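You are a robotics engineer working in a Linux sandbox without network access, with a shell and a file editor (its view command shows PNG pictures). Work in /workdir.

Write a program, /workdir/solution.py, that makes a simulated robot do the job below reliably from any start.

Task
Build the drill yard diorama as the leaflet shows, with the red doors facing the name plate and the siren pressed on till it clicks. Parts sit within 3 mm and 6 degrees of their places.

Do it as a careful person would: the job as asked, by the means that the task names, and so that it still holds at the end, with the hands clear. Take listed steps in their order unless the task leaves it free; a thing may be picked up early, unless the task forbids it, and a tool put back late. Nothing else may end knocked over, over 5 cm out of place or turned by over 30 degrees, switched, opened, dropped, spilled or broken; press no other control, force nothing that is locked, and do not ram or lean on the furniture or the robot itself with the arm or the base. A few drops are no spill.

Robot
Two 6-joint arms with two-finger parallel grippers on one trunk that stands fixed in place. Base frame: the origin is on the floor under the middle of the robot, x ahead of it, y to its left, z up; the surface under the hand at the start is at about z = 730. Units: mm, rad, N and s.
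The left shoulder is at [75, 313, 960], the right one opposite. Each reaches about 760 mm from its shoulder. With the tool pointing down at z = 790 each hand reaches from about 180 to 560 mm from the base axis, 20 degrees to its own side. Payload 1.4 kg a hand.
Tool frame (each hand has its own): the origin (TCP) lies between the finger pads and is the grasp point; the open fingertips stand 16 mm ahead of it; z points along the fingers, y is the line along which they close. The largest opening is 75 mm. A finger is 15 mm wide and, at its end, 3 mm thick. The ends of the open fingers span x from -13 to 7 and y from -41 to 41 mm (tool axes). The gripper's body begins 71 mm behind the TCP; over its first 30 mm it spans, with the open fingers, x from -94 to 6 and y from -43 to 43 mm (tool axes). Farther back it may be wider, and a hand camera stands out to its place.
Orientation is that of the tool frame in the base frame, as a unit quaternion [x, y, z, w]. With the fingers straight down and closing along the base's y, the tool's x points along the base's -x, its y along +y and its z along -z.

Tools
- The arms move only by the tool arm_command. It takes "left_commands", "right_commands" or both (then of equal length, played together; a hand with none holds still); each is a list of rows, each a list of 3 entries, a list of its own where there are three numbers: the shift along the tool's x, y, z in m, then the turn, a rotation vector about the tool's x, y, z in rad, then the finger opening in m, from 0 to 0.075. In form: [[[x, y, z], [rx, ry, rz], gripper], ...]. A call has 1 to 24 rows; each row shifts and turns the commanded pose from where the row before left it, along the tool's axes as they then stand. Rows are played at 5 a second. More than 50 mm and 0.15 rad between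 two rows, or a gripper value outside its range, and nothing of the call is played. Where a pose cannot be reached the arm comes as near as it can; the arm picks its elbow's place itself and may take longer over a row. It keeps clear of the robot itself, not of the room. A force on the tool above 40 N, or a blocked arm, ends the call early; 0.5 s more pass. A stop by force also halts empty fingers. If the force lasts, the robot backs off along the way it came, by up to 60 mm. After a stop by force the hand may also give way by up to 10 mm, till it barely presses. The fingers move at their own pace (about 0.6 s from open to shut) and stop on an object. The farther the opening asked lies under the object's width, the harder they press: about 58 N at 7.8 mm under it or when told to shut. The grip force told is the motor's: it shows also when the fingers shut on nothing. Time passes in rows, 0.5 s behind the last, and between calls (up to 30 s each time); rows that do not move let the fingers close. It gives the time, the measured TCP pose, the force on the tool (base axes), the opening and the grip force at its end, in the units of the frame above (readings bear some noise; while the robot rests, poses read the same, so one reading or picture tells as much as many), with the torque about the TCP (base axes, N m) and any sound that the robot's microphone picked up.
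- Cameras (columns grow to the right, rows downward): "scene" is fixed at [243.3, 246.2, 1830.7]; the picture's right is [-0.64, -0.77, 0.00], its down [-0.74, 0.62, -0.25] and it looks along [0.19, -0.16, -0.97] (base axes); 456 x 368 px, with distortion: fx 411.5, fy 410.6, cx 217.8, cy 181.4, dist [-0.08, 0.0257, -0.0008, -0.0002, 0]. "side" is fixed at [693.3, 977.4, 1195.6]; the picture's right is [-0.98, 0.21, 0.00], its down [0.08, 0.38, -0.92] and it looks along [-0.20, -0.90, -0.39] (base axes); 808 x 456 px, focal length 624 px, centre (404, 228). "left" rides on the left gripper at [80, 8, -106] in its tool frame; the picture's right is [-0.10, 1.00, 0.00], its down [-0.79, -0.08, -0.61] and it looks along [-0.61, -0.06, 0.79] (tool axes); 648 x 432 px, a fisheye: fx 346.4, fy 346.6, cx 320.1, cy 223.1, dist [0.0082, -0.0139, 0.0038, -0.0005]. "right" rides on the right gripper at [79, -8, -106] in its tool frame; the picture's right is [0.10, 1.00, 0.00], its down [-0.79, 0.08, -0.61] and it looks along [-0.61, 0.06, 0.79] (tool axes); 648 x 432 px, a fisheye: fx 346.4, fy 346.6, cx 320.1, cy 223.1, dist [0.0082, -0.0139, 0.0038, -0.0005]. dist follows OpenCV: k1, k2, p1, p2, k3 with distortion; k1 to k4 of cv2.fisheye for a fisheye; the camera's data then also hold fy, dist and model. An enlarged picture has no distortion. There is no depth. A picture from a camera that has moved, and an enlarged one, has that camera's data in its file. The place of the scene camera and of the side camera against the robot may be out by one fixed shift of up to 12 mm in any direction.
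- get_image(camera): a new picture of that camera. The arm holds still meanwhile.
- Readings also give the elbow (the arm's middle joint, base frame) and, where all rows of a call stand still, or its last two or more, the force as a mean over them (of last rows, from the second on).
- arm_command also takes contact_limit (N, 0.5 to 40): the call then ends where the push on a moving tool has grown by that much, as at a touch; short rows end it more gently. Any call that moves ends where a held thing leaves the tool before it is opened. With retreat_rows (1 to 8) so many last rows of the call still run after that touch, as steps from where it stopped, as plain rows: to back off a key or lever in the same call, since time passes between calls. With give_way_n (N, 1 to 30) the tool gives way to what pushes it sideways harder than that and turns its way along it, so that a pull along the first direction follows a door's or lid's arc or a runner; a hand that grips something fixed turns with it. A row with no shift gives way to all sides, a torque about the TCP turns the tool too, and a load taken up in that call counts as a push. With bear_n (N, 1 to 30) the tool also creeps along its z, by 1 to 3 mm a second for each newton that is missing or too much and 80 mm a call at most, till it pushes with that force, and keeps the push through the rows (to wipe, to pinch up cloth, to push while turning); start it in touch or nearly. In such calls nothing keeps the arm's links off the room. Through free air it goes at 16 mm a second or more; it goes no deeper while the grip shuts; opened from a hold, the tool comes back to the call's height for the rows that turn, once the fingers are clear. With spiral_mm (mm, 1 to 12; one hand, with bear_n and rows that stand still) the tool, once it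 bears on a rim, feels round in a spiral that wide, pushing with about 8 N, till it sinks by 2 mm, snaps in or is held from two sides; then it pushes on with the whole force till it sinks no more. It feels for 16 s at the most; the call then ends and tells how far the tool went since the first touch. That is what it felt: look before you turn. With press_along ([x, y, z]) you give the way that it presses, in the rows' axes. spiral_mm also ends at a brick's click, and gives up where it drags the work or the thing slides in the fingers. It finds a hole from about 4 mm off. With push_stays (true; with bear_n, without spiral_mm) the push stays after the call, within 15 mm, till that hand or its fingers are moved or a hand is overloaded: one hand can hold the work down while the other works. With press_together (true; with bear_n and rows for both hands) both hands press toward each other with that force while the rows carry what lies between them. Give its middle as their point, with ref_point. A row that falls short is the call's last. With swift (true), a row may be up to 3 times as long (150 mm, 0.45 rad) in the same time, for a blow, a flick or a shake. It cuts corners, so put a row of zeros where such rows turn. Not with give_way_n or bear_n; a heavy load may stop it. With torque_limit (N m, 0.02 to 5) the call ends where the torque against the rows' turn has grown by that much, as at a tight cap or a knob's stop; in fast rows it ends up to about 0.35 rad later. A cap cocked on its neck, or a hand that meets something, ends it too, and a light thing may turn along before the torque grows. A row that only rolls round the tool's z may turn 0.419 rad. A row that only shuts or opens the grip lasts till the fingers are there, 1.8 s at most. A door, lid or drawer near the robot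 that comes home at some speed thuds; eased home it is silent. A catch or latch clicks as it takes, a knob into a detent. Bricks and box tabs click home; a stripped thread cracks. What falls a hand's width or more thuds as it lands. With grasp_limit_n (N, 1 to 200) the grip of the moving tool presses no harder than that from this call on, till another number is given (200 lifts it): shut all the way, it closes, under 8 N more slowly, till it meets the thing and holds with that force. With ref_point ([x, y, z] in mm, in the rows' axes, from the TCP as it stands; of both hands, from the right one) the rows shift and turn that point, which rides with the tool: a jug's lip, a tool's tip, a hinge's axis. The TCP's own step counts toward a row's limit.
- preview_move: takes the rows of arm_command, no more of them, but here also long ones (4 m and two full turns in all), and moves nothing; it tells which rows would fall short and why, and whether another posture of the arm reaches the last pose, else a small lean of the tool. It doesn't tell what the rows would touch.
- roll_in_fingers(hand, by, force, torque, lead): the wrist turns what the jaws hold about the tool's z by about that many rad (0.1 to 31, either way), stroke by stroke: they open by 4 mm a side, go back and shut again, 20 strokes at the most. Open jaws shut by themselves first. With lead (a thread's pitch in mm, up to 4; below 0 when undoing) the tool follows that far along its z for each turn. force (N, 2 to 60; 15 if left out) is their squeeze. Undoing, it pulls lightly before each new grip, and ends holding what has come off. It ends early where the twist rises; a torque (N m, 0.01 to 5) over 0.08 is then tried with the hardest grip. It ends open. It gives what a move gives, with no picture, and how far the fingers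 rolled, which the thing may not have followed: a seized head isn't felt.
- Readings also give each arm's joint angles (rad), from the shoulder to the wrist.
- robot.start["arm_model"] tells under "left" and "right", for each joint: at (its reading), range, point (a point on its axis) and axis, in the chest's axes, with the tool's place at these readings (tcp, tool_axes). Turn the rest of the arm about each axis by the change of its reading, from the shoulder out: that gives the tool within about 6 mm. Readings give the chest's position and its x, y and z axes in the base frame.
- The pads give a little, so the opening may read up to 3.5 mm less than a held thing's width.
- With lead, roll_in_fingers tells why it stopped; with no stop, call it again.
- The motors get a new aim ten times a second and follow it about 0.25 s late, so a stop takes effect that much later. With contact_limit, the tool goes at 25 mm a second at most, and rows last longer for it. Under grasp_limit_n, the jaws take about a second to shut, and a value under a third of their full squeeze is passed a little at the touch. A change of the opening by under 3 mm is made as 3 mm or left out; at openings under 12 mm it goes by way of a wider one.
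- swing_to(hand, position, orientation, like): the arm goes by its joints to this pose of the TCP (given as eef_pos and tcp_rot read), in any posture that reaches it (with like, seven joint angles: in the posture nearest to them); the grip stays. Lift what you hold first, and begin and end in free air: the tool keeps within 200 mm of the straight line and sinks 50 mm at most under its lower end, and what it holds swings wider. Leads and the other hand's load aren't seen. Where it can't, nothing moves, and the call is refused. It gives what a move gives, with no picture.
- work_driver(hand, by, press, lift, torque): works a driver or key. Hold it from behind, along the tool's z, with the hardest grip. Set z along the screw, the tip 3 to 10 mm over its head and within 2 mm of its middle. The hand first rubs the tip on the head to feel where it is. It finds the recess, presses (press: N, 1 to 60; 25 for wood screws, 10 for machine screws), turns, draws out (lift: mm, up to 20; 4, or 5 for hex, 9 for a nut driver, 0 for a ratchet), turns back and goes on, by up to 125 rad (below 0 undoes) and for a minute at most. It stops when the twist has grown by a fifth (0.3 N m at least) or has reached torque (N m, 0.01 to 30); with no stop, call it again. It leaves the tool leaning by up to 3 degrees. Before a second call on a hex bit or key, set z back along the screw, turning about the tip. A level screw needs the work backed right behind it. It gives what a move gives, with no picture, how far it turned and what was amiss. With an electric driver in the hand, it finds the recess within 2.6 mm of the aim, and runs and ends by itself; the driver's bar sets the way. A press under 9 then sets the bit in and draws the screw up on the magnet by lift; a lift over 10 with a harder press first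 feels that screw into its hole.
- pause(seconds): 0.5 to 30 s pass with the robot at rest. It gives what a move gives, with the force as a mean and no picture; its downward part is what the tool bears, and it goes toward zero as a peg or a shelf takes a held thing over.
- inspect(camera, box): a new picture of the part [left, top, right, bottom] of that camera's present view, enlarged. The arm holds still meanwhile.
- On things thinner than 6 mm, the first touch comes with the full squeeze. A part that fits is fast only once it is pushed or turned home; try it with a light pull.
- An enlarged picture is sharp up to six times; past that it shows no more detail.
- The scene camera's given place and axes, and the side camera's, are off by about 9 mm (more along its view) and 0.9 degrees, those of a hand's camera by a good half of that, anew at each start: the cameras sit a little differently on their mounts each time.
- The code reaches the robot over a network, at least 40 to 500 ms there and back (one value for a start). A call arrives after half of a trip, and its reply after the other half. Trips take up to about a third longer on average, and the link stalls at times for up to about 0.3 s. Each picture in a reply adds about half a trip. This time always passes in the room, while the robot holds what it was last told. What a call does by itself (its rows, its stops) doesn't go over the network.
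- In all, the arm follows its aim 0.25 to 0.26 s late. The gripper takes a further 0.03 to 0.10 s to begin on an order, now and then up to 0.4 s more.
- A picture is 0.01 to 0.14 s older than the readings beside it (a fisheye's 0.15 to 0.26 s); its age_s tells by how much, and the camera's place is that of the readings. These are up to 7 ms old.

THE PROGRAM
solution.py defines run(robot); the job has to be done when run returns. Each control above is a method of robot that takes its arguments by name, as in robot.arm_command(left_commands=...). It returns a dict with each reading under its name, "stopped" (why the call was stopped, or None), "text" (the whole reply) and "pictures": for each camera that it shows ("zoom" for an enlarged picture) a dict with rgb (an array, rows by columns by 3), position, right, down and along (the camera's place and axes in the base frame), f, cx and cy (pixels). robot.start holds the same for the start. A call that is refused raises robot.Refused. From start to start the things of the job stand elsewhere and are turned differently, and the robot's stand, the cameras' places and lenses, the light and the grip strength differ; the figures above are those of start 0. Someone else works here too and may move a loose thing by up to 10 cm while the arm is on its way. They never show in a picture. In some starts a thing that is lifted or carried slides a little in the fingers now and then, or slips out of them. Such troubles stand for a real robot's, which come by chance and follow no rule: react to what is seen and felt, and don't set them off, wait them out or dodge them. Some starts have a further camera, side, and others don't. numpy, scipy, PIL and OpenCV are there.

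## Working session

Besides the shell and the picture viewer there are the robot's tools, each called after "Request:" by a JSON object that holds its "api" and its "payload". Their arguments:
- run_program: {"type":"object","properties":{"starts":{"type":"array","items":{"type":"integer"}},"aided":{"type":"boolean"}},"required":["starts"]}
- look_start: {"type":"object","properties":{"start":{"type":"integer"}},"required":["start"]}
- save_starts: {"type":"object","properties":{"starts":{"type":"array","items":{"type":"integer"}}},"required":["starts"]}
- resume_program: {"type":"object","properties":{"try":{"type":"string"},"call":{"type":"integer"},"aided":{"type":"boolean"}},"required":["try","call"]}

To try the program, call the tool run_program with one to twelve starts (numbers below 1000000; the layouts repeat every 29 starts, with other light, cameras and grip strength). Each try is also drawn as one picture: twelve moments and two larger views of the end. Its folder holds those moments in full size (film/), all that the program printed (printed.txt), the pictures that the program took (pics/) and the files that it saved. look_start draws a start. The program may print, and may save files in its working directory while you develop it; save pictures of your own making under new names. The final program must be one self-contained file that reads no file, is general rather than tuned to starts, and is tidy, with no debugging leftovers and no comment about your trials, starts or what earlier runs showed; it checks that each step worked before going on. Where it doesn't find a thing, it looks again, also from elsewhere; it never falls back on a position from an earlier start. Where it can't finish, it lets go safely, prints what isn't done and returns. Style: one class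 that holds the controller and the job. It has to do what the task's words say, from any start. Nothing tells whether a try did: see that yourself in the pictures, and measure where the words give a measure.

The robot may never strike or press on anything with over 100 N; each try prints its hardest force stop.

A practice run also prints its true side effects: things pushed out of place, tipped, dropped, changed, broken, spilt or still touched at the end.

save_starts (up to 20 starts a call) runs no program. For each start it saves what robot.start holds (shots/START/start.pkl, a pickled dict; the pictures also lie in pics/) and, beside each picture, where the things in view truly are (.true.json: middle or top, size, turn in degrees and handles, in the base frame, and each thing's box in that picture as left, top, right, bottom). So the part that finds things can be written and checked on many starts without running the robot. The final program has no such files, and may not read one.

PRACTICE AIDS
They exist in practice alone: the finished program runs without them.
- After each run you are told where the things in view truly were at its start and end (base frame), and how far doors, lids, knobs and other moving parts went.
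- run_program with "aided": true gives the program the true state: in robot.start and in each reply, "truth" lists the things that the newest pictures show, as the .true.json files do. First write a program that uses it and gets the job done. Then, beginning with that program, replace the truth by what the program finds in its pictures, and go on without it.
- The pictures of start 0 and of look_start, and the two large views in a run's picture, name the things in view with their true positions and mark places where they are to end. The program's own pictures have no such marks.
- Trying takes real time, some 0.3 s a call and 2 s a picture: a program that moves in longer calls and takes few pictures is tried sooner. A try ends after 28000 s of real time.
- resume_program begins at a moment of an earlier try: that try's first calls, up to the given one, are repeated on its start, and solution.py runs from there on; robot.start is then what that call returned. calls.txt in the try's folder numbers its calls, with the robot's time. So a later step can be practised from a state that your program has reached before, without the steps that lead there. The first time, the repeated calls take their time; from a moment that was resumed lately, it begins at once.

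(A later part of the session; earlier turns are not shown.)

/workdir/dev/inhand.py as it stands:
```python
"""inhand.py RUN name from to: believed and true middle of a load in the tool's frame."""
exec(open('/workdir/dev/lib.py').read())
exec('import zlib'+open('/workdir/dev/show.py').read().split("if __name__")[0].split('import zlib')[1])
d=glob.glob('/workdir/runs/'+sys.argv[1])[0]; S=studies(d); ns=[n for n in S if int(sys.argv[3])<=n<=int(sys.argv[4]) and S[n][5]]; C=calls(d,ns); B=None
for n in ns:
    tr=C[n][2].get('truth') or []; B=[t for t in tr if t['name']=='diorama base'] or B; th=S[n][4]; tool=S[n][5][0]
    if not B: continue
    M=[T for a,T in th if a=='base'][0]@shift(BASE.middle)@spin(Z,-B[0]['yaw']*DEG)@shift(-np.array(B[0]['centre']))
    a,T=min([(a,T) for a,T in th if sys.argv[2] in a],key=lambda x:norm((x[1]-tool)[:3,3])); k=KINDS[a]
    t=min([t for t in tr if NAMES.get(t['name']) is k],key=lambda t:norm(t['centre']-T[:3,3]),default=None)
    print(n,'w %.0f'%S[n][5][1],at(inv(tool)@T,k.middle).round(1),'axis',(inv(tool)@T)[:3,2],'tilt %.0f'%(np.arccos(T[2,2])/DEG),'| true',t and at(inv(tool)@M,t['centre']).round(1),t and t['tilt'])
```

```bash
cd /workdir/dev; cat plantest.py lib.py tru.py t13.py bias.py events.py; ls ../runs
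```

```text
exec(open('/workdir/dev/lib.py').read())
class Fake:
    def __init__(s,k): s.start=tru.start(k)
def setup(k):
    b=Builder(Fake(k)); W=world(tru.truth(k)); z=spread(1,1)
    B=W[-1][1]; b.move_node(b.board,B,z); b.table.known=True
    b.move_node(b.base,[T for s,T in W if s is BASE][0],z,b.board)
    b.move_node(b.leaflet,B@LEAFLET_SITE,z,b.board)
    have=[(s,T) for s,T in W if s.width]
    if sum(s is POST for s,T in have)<2: have=[(s,T) for s,T in have if s is not POST]+[(POST,B@shift(*x,9)) for x in HOLDER_SITES]
    for p,st in zip(b.parts,b.steps):
        i=next((i for i,(s,T) in enumerate(have) if s is st.sort),None)
        if i is None: print('  no truth',st.sort.name); continue
        p.sort,T=have.pop(i); b.move_node(p,T,z,b.board)
    for a in b.arms: a.joints=np.array(PARKED[a.name],float)
    return b
def chain(b,p,st):
    msg=''
    for n in range(5):
        try:
            if not p.known: raise RuntimeError('?')
            arm,take,hold=b.plan_pick(p,st,[]); T=b.where(p)
            c1=b.costs_at(arm,p,T[None],take[None])[0,0,0]
            p.parent=arm; p.T=inv(hold); arm.load=p
            t=b.plan_put(arm,st); U=b.over(t,0)
            c2=b.costs_at(arm,p,U[None],hold[None])[0,0,0]
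            msg+=' %s%s%.0f,%.0f'%(arm.name[0].upper(),'*'*(not np.allclose(take,hold)),c1,c2)
            arm.load=None; b.move_node(p,U,spread(1,1),t.bearer)
            if misfit(p.sort,U,b.seat(st))[0]<1: return msg
        except RuntimeError as e: break
    b.move_node(p,b.seat(st),spread(1,1),b.bearer(st)); p.sort=st.sort
    for a in b.arms: a.load=None
    return msg+' FAIL'
if __name__=='__main__':
  drop=sys.argv[1]=='drop'
  for k in map(int,sys.argv[1+drop:]):
    b=setup(k); msg=''; t0=time.time(); rng=np.random.default_rng(k)
    for p,st in zip(b.parts,b.steps):
        msg+=' |'+st.sort.name.split()[-1][:4]
        if drop and p.known:
            a,c=b.where(p)[:3,3],b.seat(st)[:3,3]
            for _ in range(200):
                i=rng.integers(len(p.sort.rests)); r=p.sort.rests[i]; q=b.level_at(a+(c-a)*rng.random()+rng.normal(size=3)*40)
                T=shift(q)@spin(Z,rng.random()*6.3)@shift(-at(r,p.sort.middle)*(1,1,0))@r
                if gap_to(b.obstacles(p),at(T,p.sort.corners)[None]+Z*1.5)[0]>0.5: break
            b.move_node(p,T,spread(1,1),b.board); msg+='[%d %d,%d,%d]'%(i,*q)
        m=chain(b,p,st)
        msg=msg+m if not drop or 'FAIL' in m else msg[:msg.rindex('[')]+'%d:%d'%(i,m.count(',')) if p.known else msg
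        st.part=p
    print(k,msg,'%.0fs'%(time.time()-t0),flush=True)
import sys,glob,pickle,time
sys.path.insert(0,'/workdir/dev')
exec(compile(''.join(open(f).read() for f in sorted(glob.glob('/workdir/src/[a-y]_*.py'))),'/tmp/all.py','exec'))
open('/tmp/all.py','w').write(''.join(open(f).read() for f in sorted(glob.glob('/workdir/src/[a-y]_*.py'))))
from mont import mont
import kin,tru
np.set_printoptions(precision=2,suppress=True,linewidth=170)
def overlay(view,things,others=(),crop=None,up=1,gamma=.8,size=600):
    e=edge_points(view,list(things),list(others),1,4000)
    im=(255*(view.rgb/255.)**gamma).astype('u1'); u=project(view,e.points)
    if crop and len(u):
        c=(u.min(0)+u.max(0))/2; h=(u.max(0)-u.min(0)).max()*crop/2
        k=size/(2*h); M=np.array([[k,0,size/2-k*c[0]],[0,k,size/2-k*c[1]]])
        im=cv2.warpAffine(im,M,(size,size),flags=cv2.INTER_CUBIC); u=u*k+M[:,2]
    elif up>1:
        im=cv2.resize(im,None,fx=up,fy=up,interpolation=cv2.INTER_CUBIC); u=(u+.5)*up-.5
    for p in u: cv2.circle(im,(int(p[0]*16),int(p[1]*16)),10,(0,255,255),-1,cv2.LINE_AA,4)
    return im
def render(view,things,k=2):
    h,w=view.rgb.shape[:2]; px=np.stack(np.meshgrid(np.arange(0,w,k),np.arange(0,h,k)),-1)
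    r=rays_through(view,px).reshape(-1,3)
    return np.vstack([cast(things,view.T[:3,3],r[i:i+20000])[1] for i in range(0,len(r),20000)]).reshape(px.shape[0],-1,3).astype('u1')
NAMES={'tower ground storey':GROUND,'tower window storey':WINDOW,'tower roof deck':DECK,'model pump house':HOUSE,'pump house roof':ROOF,'model water butt':BUTT,'model lantern post':POST,'model siren':SIREN,'diorama base':BASE}
def world(truth):
    out=[]
    for t in truth:
        if t['name'] in NAMES:
            k=NAMES[t['name']]; R=spin(Z,t['yaw']*DEG)
            if t['tilt']>45: R=R@spin(X,t['tilt']*DEG)
            out.append((k,shift(t['centre'])@R@shift(-k.middle)))
    B=[T for n,T in out if n is BASE][0]@shift(0,0,-9)
    return out+[(BOARD,B),(TABLE,B)]
import json,pickle,numpy as np
def truth(s):
    th={}
    for c in ['scene','side','left','right']:
        try: t=json.load(open(f'/workdir/shots/{s}/pics/000_{c}.true.json'))
        except: continue
        for x in t['things']:
            th[(x['name'],tuple(x['centre']))]=x
    return [th[k] for k in sorted(th)]
def start(s): return pickle.load(open(f'/workdir/shots/{s}/start.pkl','rb'))
exec(open('st.py').read())
n=int(sorted(glob.glob('/workdir/runs/016_start0/state*'))[-1][-6:-3]); b=state('016_start0',n); p=b.parts[1]; g=grasps_of(p.sort); T=b.where(p)
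print(p.sort is HOUSE,at(T,p.sort.middle),np.arctan2(T[1,0],T[0,0])/DEG,np.arccos(T[2,2])/DEG,'base',b.where(b.base)[:3,3])
for arm in b.arms:
    tools=(T@p.sort.turns[:,None]@g.takes).reshape(-1,4,4); off=b.offsets(arm); ok=tools[:,2,2]<0.1; print(arm.name,off/DEG,len(tools))
    for U in (tools,tools@shift(0,0,-45),shift(0,0,24)@tools): ok&=np.isfinite(strain(joints_for(arm.side,U)-off)); print(ok.sum())
    if not ok.any(): continue
    tools=tools[ok]; q=joints_for(arm.side,tools); P=arm_balls(arm.side,q,hand_balls(52,72))
    G={t.sort.name+str(i):gap_to([(t.sort,b.where(t))],*P) for i,t in enumerate(b.things(p))}; m=np.min(list(G.values()),0)
    for i in np.argsort(-m)[:3]: print(tools[i,:3,2],(q[i]-off),{k:round(float(v[i]),1) for k,v in G.items() if v[i]<8})
    c=b.costs_at(arm,p,T[None],g.takes); print('finite',np.isfinite(c).sum())
r=b.route(p,b.steps[1],True); print(len(r.places),np.isfinite(r.remaining).sum(),np.isfinite(r.onward).sum(1))
"""bias.py RUNGLOB: belief minus truth of held parts, against the base."""
exec(open('/workdir/dev/lib.py').read())
exec('import zlib'+open('/workdir/dev/show.py').read().split("if __name__")[0].split('import zlib')[1])
import collections
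for d in sorted(glob.glob('/workdir/runs/'+sys.argv[1])):
    S=studies(d); R=collections.defaultdict(list); sizes={}
    for n,b in stream(d):
        if n not in S or not S[n][5] or n<30 or n>480: continue
        tr=pickle.loads(zlib.decompress(b))[2].get('truth') or []; B=[t for t in tr if t['name']=='diorama base']
        th=S[n][4]; Tb=[T for a,T in th if a=='base']
        if not B or not Tb: continue
        M=shift(B[0]['centre'])@spin(Z,B[0]['yaw']*DEG)@shift(-BASE.middle)@inv(Tb[0])
        for a,T in th:
            k=KINDS[a]
            if not k.width or abs(S[n][5][1]-k.width)>3.5 or norm(T[:3,3]-S[n][5][0][:3,3])>70 or norm((T-Tb[0])[:2,3])>150: continue
            c=at(M@T,k.middle); e=[c-t['centre'] for t in tr if NAMES.get(t['name']) is k]
            for t in tr: sizes[t['name']]=t['size']
            if e and norm(np.array(e)).min()<9: R[a].append(e[norm(np.array(e)).argmin()])
    print(d[-11:],'; '.join('%s %s'%(a[:9],np.median(e,0).round(1)) for a,e in R.items()))
print(sizes)
"""events.py RUNGLOB : jumps of things in the truth while no hand is near them."""
import sys,glob,pickle,zlib,numpy as np
for d in sorted(glob.glob('/workdir/runs/'+sys.argv[1])):
    f=open(d+'/log.pk','rb'); last={}; n=-1; out=[]
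    while True:
        try: name,k,r=pickle.loads(zlib.decompress(pickle.load(f)))
        except EOFError: break
        n+=1
        if 'left_eef_pos' in r: R=r
        for t in r.get('truth') or []:
            key=t.get('id') or t['name']; c=np.array(t['centre'],float)
            L=last.setdefault(key,[])
            near=min(np.linalg.norm(np.array(R[h+'_eef_pos'])-c) for h in('left','right'))
            j=min(range(len(L)),key=lambda i:np.linalg.norm(L[i]-c)) if L else None
            if j is not None and np.linalg.norm(L[j]-c)<4: L[j]=c; continue
            if near>70 and n>30 and L: out.append('%d %s %s t%.0f'%(n,t['name'][-10:],c.round().astype(int).tolist(),t.get('tilt',0)))
            L.append(c)
    print(d[-12:],out[:12])
010_start1
010_start11
010_start13
010_start14
010_start17
010_start20
010_start21
010_start26
010_start28
010_start6
010_start8
010_start9
012_start11
012_start14
012_start2
012_start26
012_start5
012_start7
014_start14
014_start4
014_start7
014_start9
016_start0
016_start12
016_start21
016_start4
016_start8
016_start9
```

```bash
cd /workdir/dev; grep -n "siren" ../runs/014_start14/trace.txt | head -30 | cut -c1-170; python3 inhand.py 014_start14 siren 25 70 | cut -c1-150
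```

```text
6: 11     6    found ('water butt', [353, -199, 756], 1.0) ('pump house', [598, 55, 768], 1.0) ('roof', [499, -144, 748], 1.0) ('storey', [308, 137, 767], 1.0) ('storey',
13: 24    44  pick siren siren
14: 24    44   plan_pick siren siren
16: 28    56   see left base 0.47/217 2.3mm 0.6d; siren 0.71/97 0.9mm 1.1d; NO pump h 0.75/19 0.2mm 0.0d; NO ground 0.43/82 0.5mm 0.1d
17: 28    56   reconsider left siren
18: 31    59   see left base 0.47/226 1.7mm 0.2d; siren 0.72/117 0.3mm 0.7d; NO ground 0.43/93 0.3mm 0.1d
24: 37    66   see left siren 0.47/167 2.3mm 0.5d
25: 37    66  put left siren
26: 37    66   plan_put left siren
29: 40    70   see left roof d 0.57/226 0.2mm 0.2d; NO siren 0.41/164 3.3mm 0.1d; NO window 0.74/13 0.2mm 0.0d
30: 40    70   !! RuntimeError('the siren is not to be seen in the fingers')
33: 41    74  put left siren
34: 41    74   plan_put left siren
37: 44    75   see left roof d 0.56/231 0.2mm 0.1d; NO siren 0.42/161 4.1mm 1.0d
38: 44    75   !! RuntimeError('the siren is not to be seen in the fingers')
41: 45    78  put left siren
42: 45    78   plan_put left siren
45: 48    79   see left roof d 0.57/226 0.2mm 0.0d; NO siren 0.40/157 5.6mm 0.5d
46: 48    79   !! RuntimeError('the siren is not to be seen in the fingers')
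49: 49    82  put left siren
50: 49    82   plan_put left siren
53: 53    89   see left roof d 0.58/232 0.2mm 0.0d; siren 0.46/171 0.7mm 1.6d
56: 56    92    see left roof d 0.57/234 0.2mm 0.0d; siren 0.46/169 0.1mm 0.7d
59: 59    94    see left roof d 0.57/233 0.2mm 0.0d; siren 0.46/167 0.1mm 0.7d
63: 62    97    see left roof d 0.56/233 0.3mm 0.0d; siren 0.47/168 0.1mm 0.8d
78: 78   114    see left NO board 0.00/36 0.0mm 0.0d; roof d 0.52/235 0.9mm 0.0d; siren 0.44/175 0.2mm 1.3d
95: 94   130    see left NO board 0.01/35 0.0mm 0.0d; roof d 0.55/236 0.8mm 0.1d; siren 0.44/178 0.1mm 0.9d
99: 97   133    see left NO roof d 0.04/231 0.3mm 0.0d; siren 0.43/181 0.1mm 0.6d
100: 97   133   !! RuntimeError('the place for the siren is not to be seen')
105:102   142  put left siren
28 w 40 [ 2.2  0.2 40.2] axis [ 0.02  0.01 -1.  ] tilt 0 | true [ 2.2  0.6 39.9] 0
31 w 40 [-0.2  1.7 13. ] axis [ 0.02  0.   -1.  ] tilt 0 | true [-0.   2.1 12.5] 0
36 w 19 [ 0.5 -0.  13. ] axis [ 0. -0. -1.] tilt 1 | true [-1.1 -0.2 12.4] 0
37 w 19 [-1.7  0.1 12.6] axis [ 0.    0.01 -1.  ] tilt 1 | true [-1.1 -0.2 11.5] 0
39 w 19 [-1.7  0.1 12.6] axis [ 0.  0. -1.] tilt 1 | true [-1.4  0.4 12. ] 2
40 w 19 [-1.7  0.1 12.6] axis [ 0.  0. -1.] tilt 1 | true [-1.5  0.4 11.9] 2
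43 w 19 [-1.7  0.1 12.6] axis [ 0.  0. -1.] tilt 1 | true [-1.2  0.6 11.6] 1
44 w 19 [-1.7  0.1 12.6] axis [ 0.  0. -1.] tilt 1 | true [-1.4  0.6 11.7] 1
47 w 19 [-1.7  0.1 12.6] axis [ 0.  0. -1.] tilt 0 | true [-1.   0.5 11.6] 1
48 w 19 [-1.7  0.1 12.6] axis [ 0.  0. -1.] tilt 0 | true [-1.1  0.4 11.6] 1
52 w 19 [-1.6  0.1 12.5] axis [ 0.  0. -1.] tilt 0 | true [-1.  -0.  11.1] 1
53 w 19 [-1.2  0.1 11.8] axis [ 0.01  0.   -1.  ] tilt 0 | true [-1.2  0.  12.1] 1
55 w 19 [-1.2  0.1 11.8] axis [ 0.01  0.   -1.  ] tilt 0 | true [-0.  -0.4 11.8] 0
56 w 19 [-1.1  0.1 11.8] axis [ 0.01  0.   -1.  ] tilt 0 | true [-1.  -0.6 11.8] 0
58 w 19 [-1.1  0.1 11.8] axis [ 0.01  0.   -1.  ] tilt 0 | true [-0.9 -0.2 11.8] 0
59 w 19 [-1.1  0.1 11.7] axis [ 0.01  0.   -1.  ] tilt 0 | true [-1.  -0.2 11.8] 0
61 w 19 [-1.1  0.1 11.7] axis [ 0.01  0.   -1.  ] tilt 2 | true [-0.7 -0.2 11.7] 1
62 w 19 [-1.1  0.1 11.8] axis [ 0.01  0.   -1.  ] tilt 2 | true [-0.9  0.  11.8] 1
```

```bash
cd /workdir/dev; grep -n "pick siren\|press\|put .* siren" ../runs/016_start21/trace.txt | head -12 | cut -c1-120; N=$(grep "pick siren siren" ../runs/016_start21/trace.txt | head -1 | awk '{print $1}'); python3 inhand.py 016_start21 siren $N $((N+70)) | cut -c1-110 | head -50
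```

```text
523:429   614  pick siren siren
524:429   614   plan_pick siren siren 
535:441   635  put left siren
536:441   635   plan_put left siren
555:459   677  pick siren siren
556:459   677   plan_pick siren siren 
566:469   693  put left siren
567:469   693   plan_put left siren
571:472   698   plan_put left siren
575:475   702   plan_put left siren
597:493   721    press left
611:506   740  put left siren
429 w 75 [274.2 191.1 269.5] axis [ 0.12 -0.01 -0.99] tilt 2 | true [273.5 191.1 271.4] 0
432 w 40 [-2.9 -2.2 38.6] axis [-0.25  0.01 -0.97] tilt 2 | true [-1.8 -1.4 40.2] 0
435 w 40 [ 3.   6.9 10.2] axis [-0.25 -0.04 -0.97] tilt 2 | true [ 4.   7.6 11.8] 0
440 w 19 [ 3.7  0.  13.2] axis [-0.26  0.   -0.97] tilt 2 | true [ 4.6  1.4 12.6] 1
441 w 19 [ 3.8  0.2 11.1] axis [-0.2   0.   -0.98] tilt 6 | true [ 4.5  1.4 12.7] 1
444 w 19 [ 3.8  0.2 11.1] axis [-0.2   0.   -0.98] tilt 0 | true [ 5.1  0.3 10.7] 4
445 w 19 [ 4.   0.1 10.5] axis [-0.29 -0.01 -0.96] tilt 6 | true [ 5.2  0.3 10.7] 4
447 w 19 [ 4.   0.1 10.6] axis [-0.29 -0.01 -0.96] tilt 0 | true [ 5.1  0.7 10.2] 1
448 w 19 [ 3.7  0.1 11.5] axis [-0.31 -0.01 -0.95] tilt 2 | true [ 5.   0.7 10.4] 1
450 w 19 [ 3.7  0.1 11.5] axis [-0.31 -0.01 -0.95] tilt 1 | true [ 5.4  0.1 10.4] 3
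451 w 19 [ 3.3  0.  12.5] axis [-0.33 -0.01 -0.95] tilt 1 | true [ 5.4  0.1 10.4] 3
453 w 19 [ 3.3  0.  12.5] axis [-0.33 -0.01 -0.95] tilt 2 | true [ 5.1 -0.2 10.6] 3
454 w 19 [ 2.9 -0.  13.1] axis [-0.33 -0.01 -0.94] tilt 2 | true [ 5.1 -0.1 10.6] 3
458 w 40 [ 6.2  2.8 45.7] axis [-0.31  0.   -0.95] tilt 0 | true [ 7.   3.7 45.5] 0
461 w 40 [ 2.7  1.  44.7] axis [-0.24  0.01 -0.97] tilt 1 | true [ 3.9  1.2 44.7] 0
464 w 40 [ 6.4 -2.7 20.1] axis [-0.26  0.02 -0.97] tilt 2 | true [ 7.7 -1.9 20.3] 0
468 w 19 [ 1.   0.  14.9] axis [-0.26  0.   -0.97] tilt 2 | true [ 0.6  0.2 15.5] 0
469 w 19 [-1.3  0.  17.8] axis [-0.3  -0.01 -0.95] tilt 4 | true [ 0.6  0.2 15.6] 0
471 w 19 [-1.3  0.  17.7] axis [-0.3  -0.01 -0.95] tilt 0 | true [ 1.9 -2.1 14.6] 4
472 w 19 [-4.  -0.4 23. ] axis [-0.25  0.01 -0.97] tilt 3 | true [ 1.8 -2.1 14.5] 4
474 w 19 [-4.  -0.4 23. ] axis [-0.25  0.01 -0.97] tilt 1 | true [ 1.7 -1.9 14.6] 1
475 w 19 [-5.5 -0.3 25. ] axis [-0.35 -0.   -0.94] tilt 6 | true [ 1.7 -1.9 14.4] 1
477 w 19 [-5.5 -0.3 25. ] axis [-0.35 -0.   -0.94] tilt 1 | true [ 2.7 -1.7 14.6] 6
478 w 19 [-5.5 -0.3 25. ] axis [-0.35 -0.01 -0.94] tilt 1 | true [ 2.7 -1.7 14.5] 6
480 w 19 [-5.5 -0.3 25. ] axis [-0.35 -0.01 -0.94] tilt 1 | true [ 2.  -2.4 14.4] 6
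481 w 19 [-5.5 -0.2 24.9] axis [-0.35 -0.01 -0.94] tilt 1 | true [ 1.7 -2.3 14.2] 6
483 w 19 [-5.5 -0.2 24.9] axis [-0.35 -0.01 -0.94] tilt 1 | true [ 2.1 -1.4 14. ] 6
484 w 19 [-5.4 -0.2 24.9] axis [-0.35 -0.01 -0.94] tilt 1 | true [ 2.1 -1.5 14. ] 6
486 w 19 [-5.4 -0.2 24.9] axis [-0.35 -0.01 -0.94] tilt 1 | true [ 2.1 -1.8 14. ] 6
487 w 19 [-5.4 -0.2 24.9] axis [-0.35 -0.01 -0.94] tilt 1 | true [ 2.  -1.9 14. ] 6
489 w 19 [-5.4 -0.2 24.9] axis [-0.35 -0.01 -0.94] tilt 2 | true [ 3.  -1.1 14.3] 5
490 w 19 [-5.4 -0.2 24.7] axis [-0.35 -0.01 -0.94] tilt 2 | true [ 3.1 -1.2 14.2] 5
492 w 19 [-5.3 -0.2 24.7] axis [-0.35 -0.01 -0.94] tilt 2 | true [ 2.8 -2.  14.2] 5
493 w 19 [-5.3 -0.2 24.6] axis [-0.35 -0.02 -0.94] tilt 2 | true [ 2.8 -2.  14.1] 5
```

```bash
cd /workdir/dev; python3 show.py 016_start21 441 469 472 484 raw=1 cols=2 w=600
```

```text
(no output)
```

View /tmp/s.png

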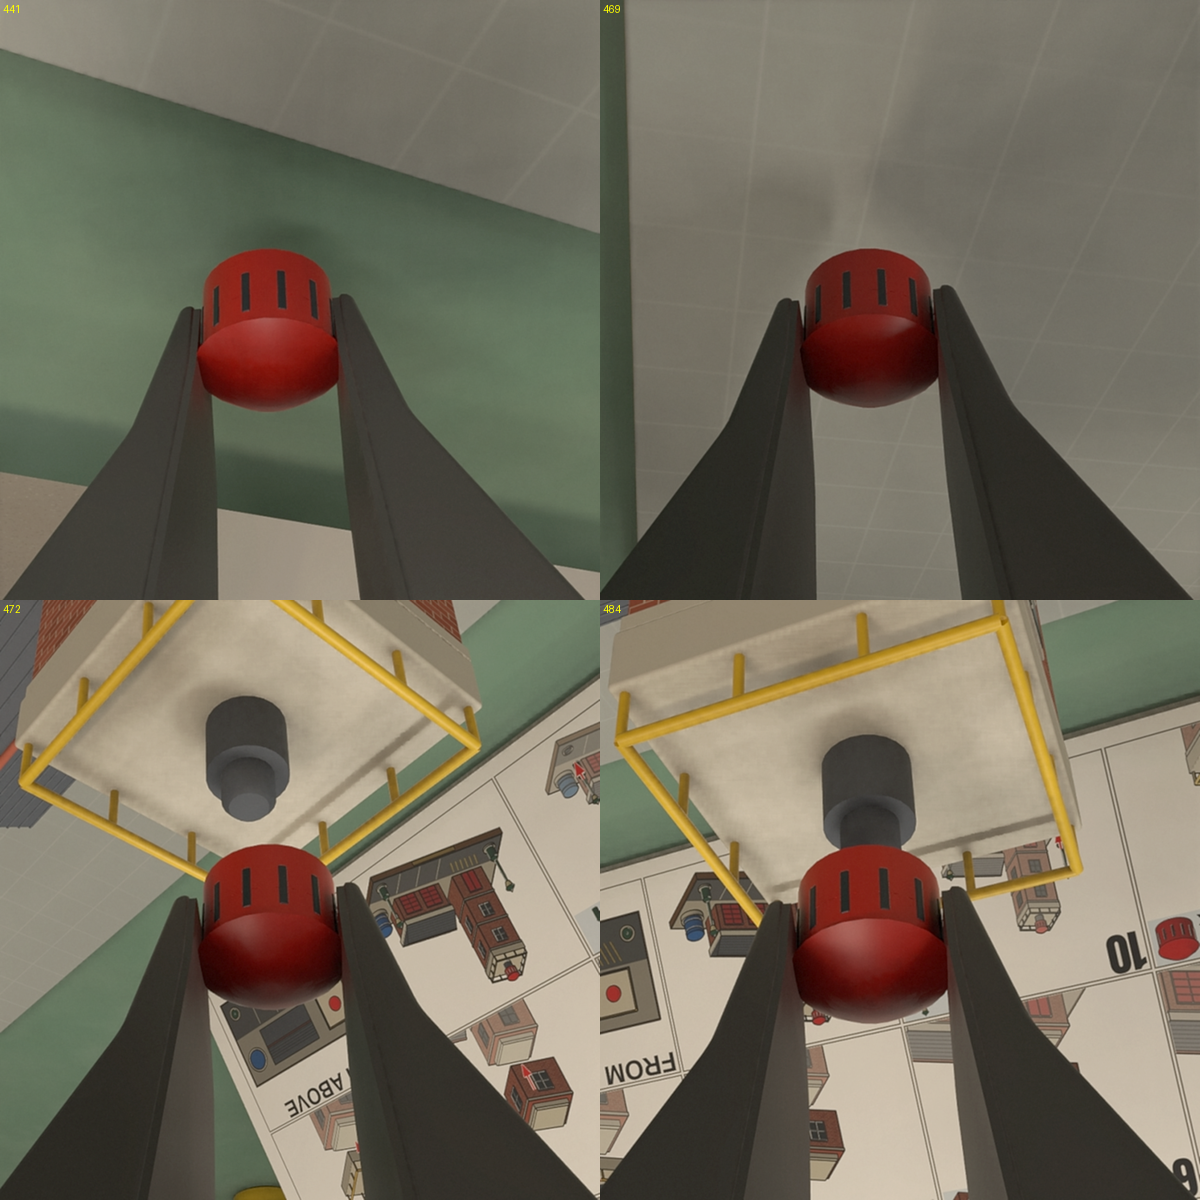

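```bash
cd /workdir/dev; time python3 bias.py '016_start*' | cut -c1-400
```

```text
/016_start0 water but [ 0.5 -0.5 -0.7]
016_start12 water but [ 0.3 -0.6 -1.9]; pump hous [ 0.7 -0.7  0.6]
016_start21 water but [ 1.2 -0.4 -2.4]; pump hous [ 0.9 -0.4  0.7]; roof [ 0.7 -0.9 -0.3]; ground st [ 0.7 -0.4  1.5]; window st [ 1.7  0.7 -0.1]; roof deck [ 2.6  1.6 -1.6]; siren [ 4.3 -1.4 -2. ]
/016_start4 water but [ 1.  -0.1 -1.8]; pump hous [ 0.3 -0.8  0.5]; roof [ 0.3  0.3 -0.3]; ground st [ 0.6 -0.4  1.8]
/016_start8 water but [ 3.2  4.8 -0.7]
/016_start9 water but [ 0.9 -0.4 -1.8]; pump hous [0.8 0.9 0.8]; roof [ 0.7  1.4 -0.6]; ground st [ 0.6 -0.4  1.7]
{'tower ground storey': [56.0, 56.0, 58.0], 'tower window storey': [56.0, 56.0, 58.0], 'tower roof deck': [58.0, 58.0, 31.0], 'model pump house': [92.0, 52.0, 56.0], 'pump house roof': [98.0, 58.0, 27.0], 'model water butt': [30.0, 30.0, 38.0], 'model lantern post': [15.0, 15.0, 97.0], 'model siren': [21.0, 21.0, 18.0], 'diorama base': [260.0, 140.0, 22.0], 'diorama project board': [760.0, 320.0, 
real	0m4.826s
user	0m4.505s
sys	0m0.461s
```

```bash
cd /workdir/dev; grep -n "ground\|lower\|SEATED" ../runs/016_start4/trace.txt | sed -n 1,60p | cut -c1-150 | grep -A8 "put .* ground" | head -14
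```

```text
238:209   301  put left ground storey
239:209   301   plan_put left ground storey
241:211   304   see left base 0.55/239 1.6mm 0.2d; ground 0.52/222 0.4mm 0.2d
243:213   306    see left base 0.60/251 0.4mm 0.1d; ground 0.51/222 0.1mm 0.1d
245:213   306   lower left 
246:215   308    see left base 0.58/250 1.5mm 0.2d; ground 0.51/221 0.1mm 0.1d
249:217   311    see left base 0.59/252 0.4mm 0.1d; ground 0.51/220 0.1mm 0.1d
253:219   313    see left base 0.59/252 0.2mm 0.0d; ground 0.51/220 0.1mm 0.1d
256:221   315    see left base 0.61/253 0.5mm 0.1d; ground 0.51/223 0.1mm 0.2d
258:223   317    see left base 0.59/251 0.8mm 0.1d; ground 0.52/221 0.0mm 0.0d
--
320:264   363  put left ground storey
321:264   363   plan_put left ground storey
323:266   364   see left base 0.56/241 1.3mm 0.2d; ground 0.53/221 0.1mm 0.1d
```

```bash
cd /workdir/dev; python3 show.py 016_start4 215 cols=1 w=1296
```

```text
(no output)
```

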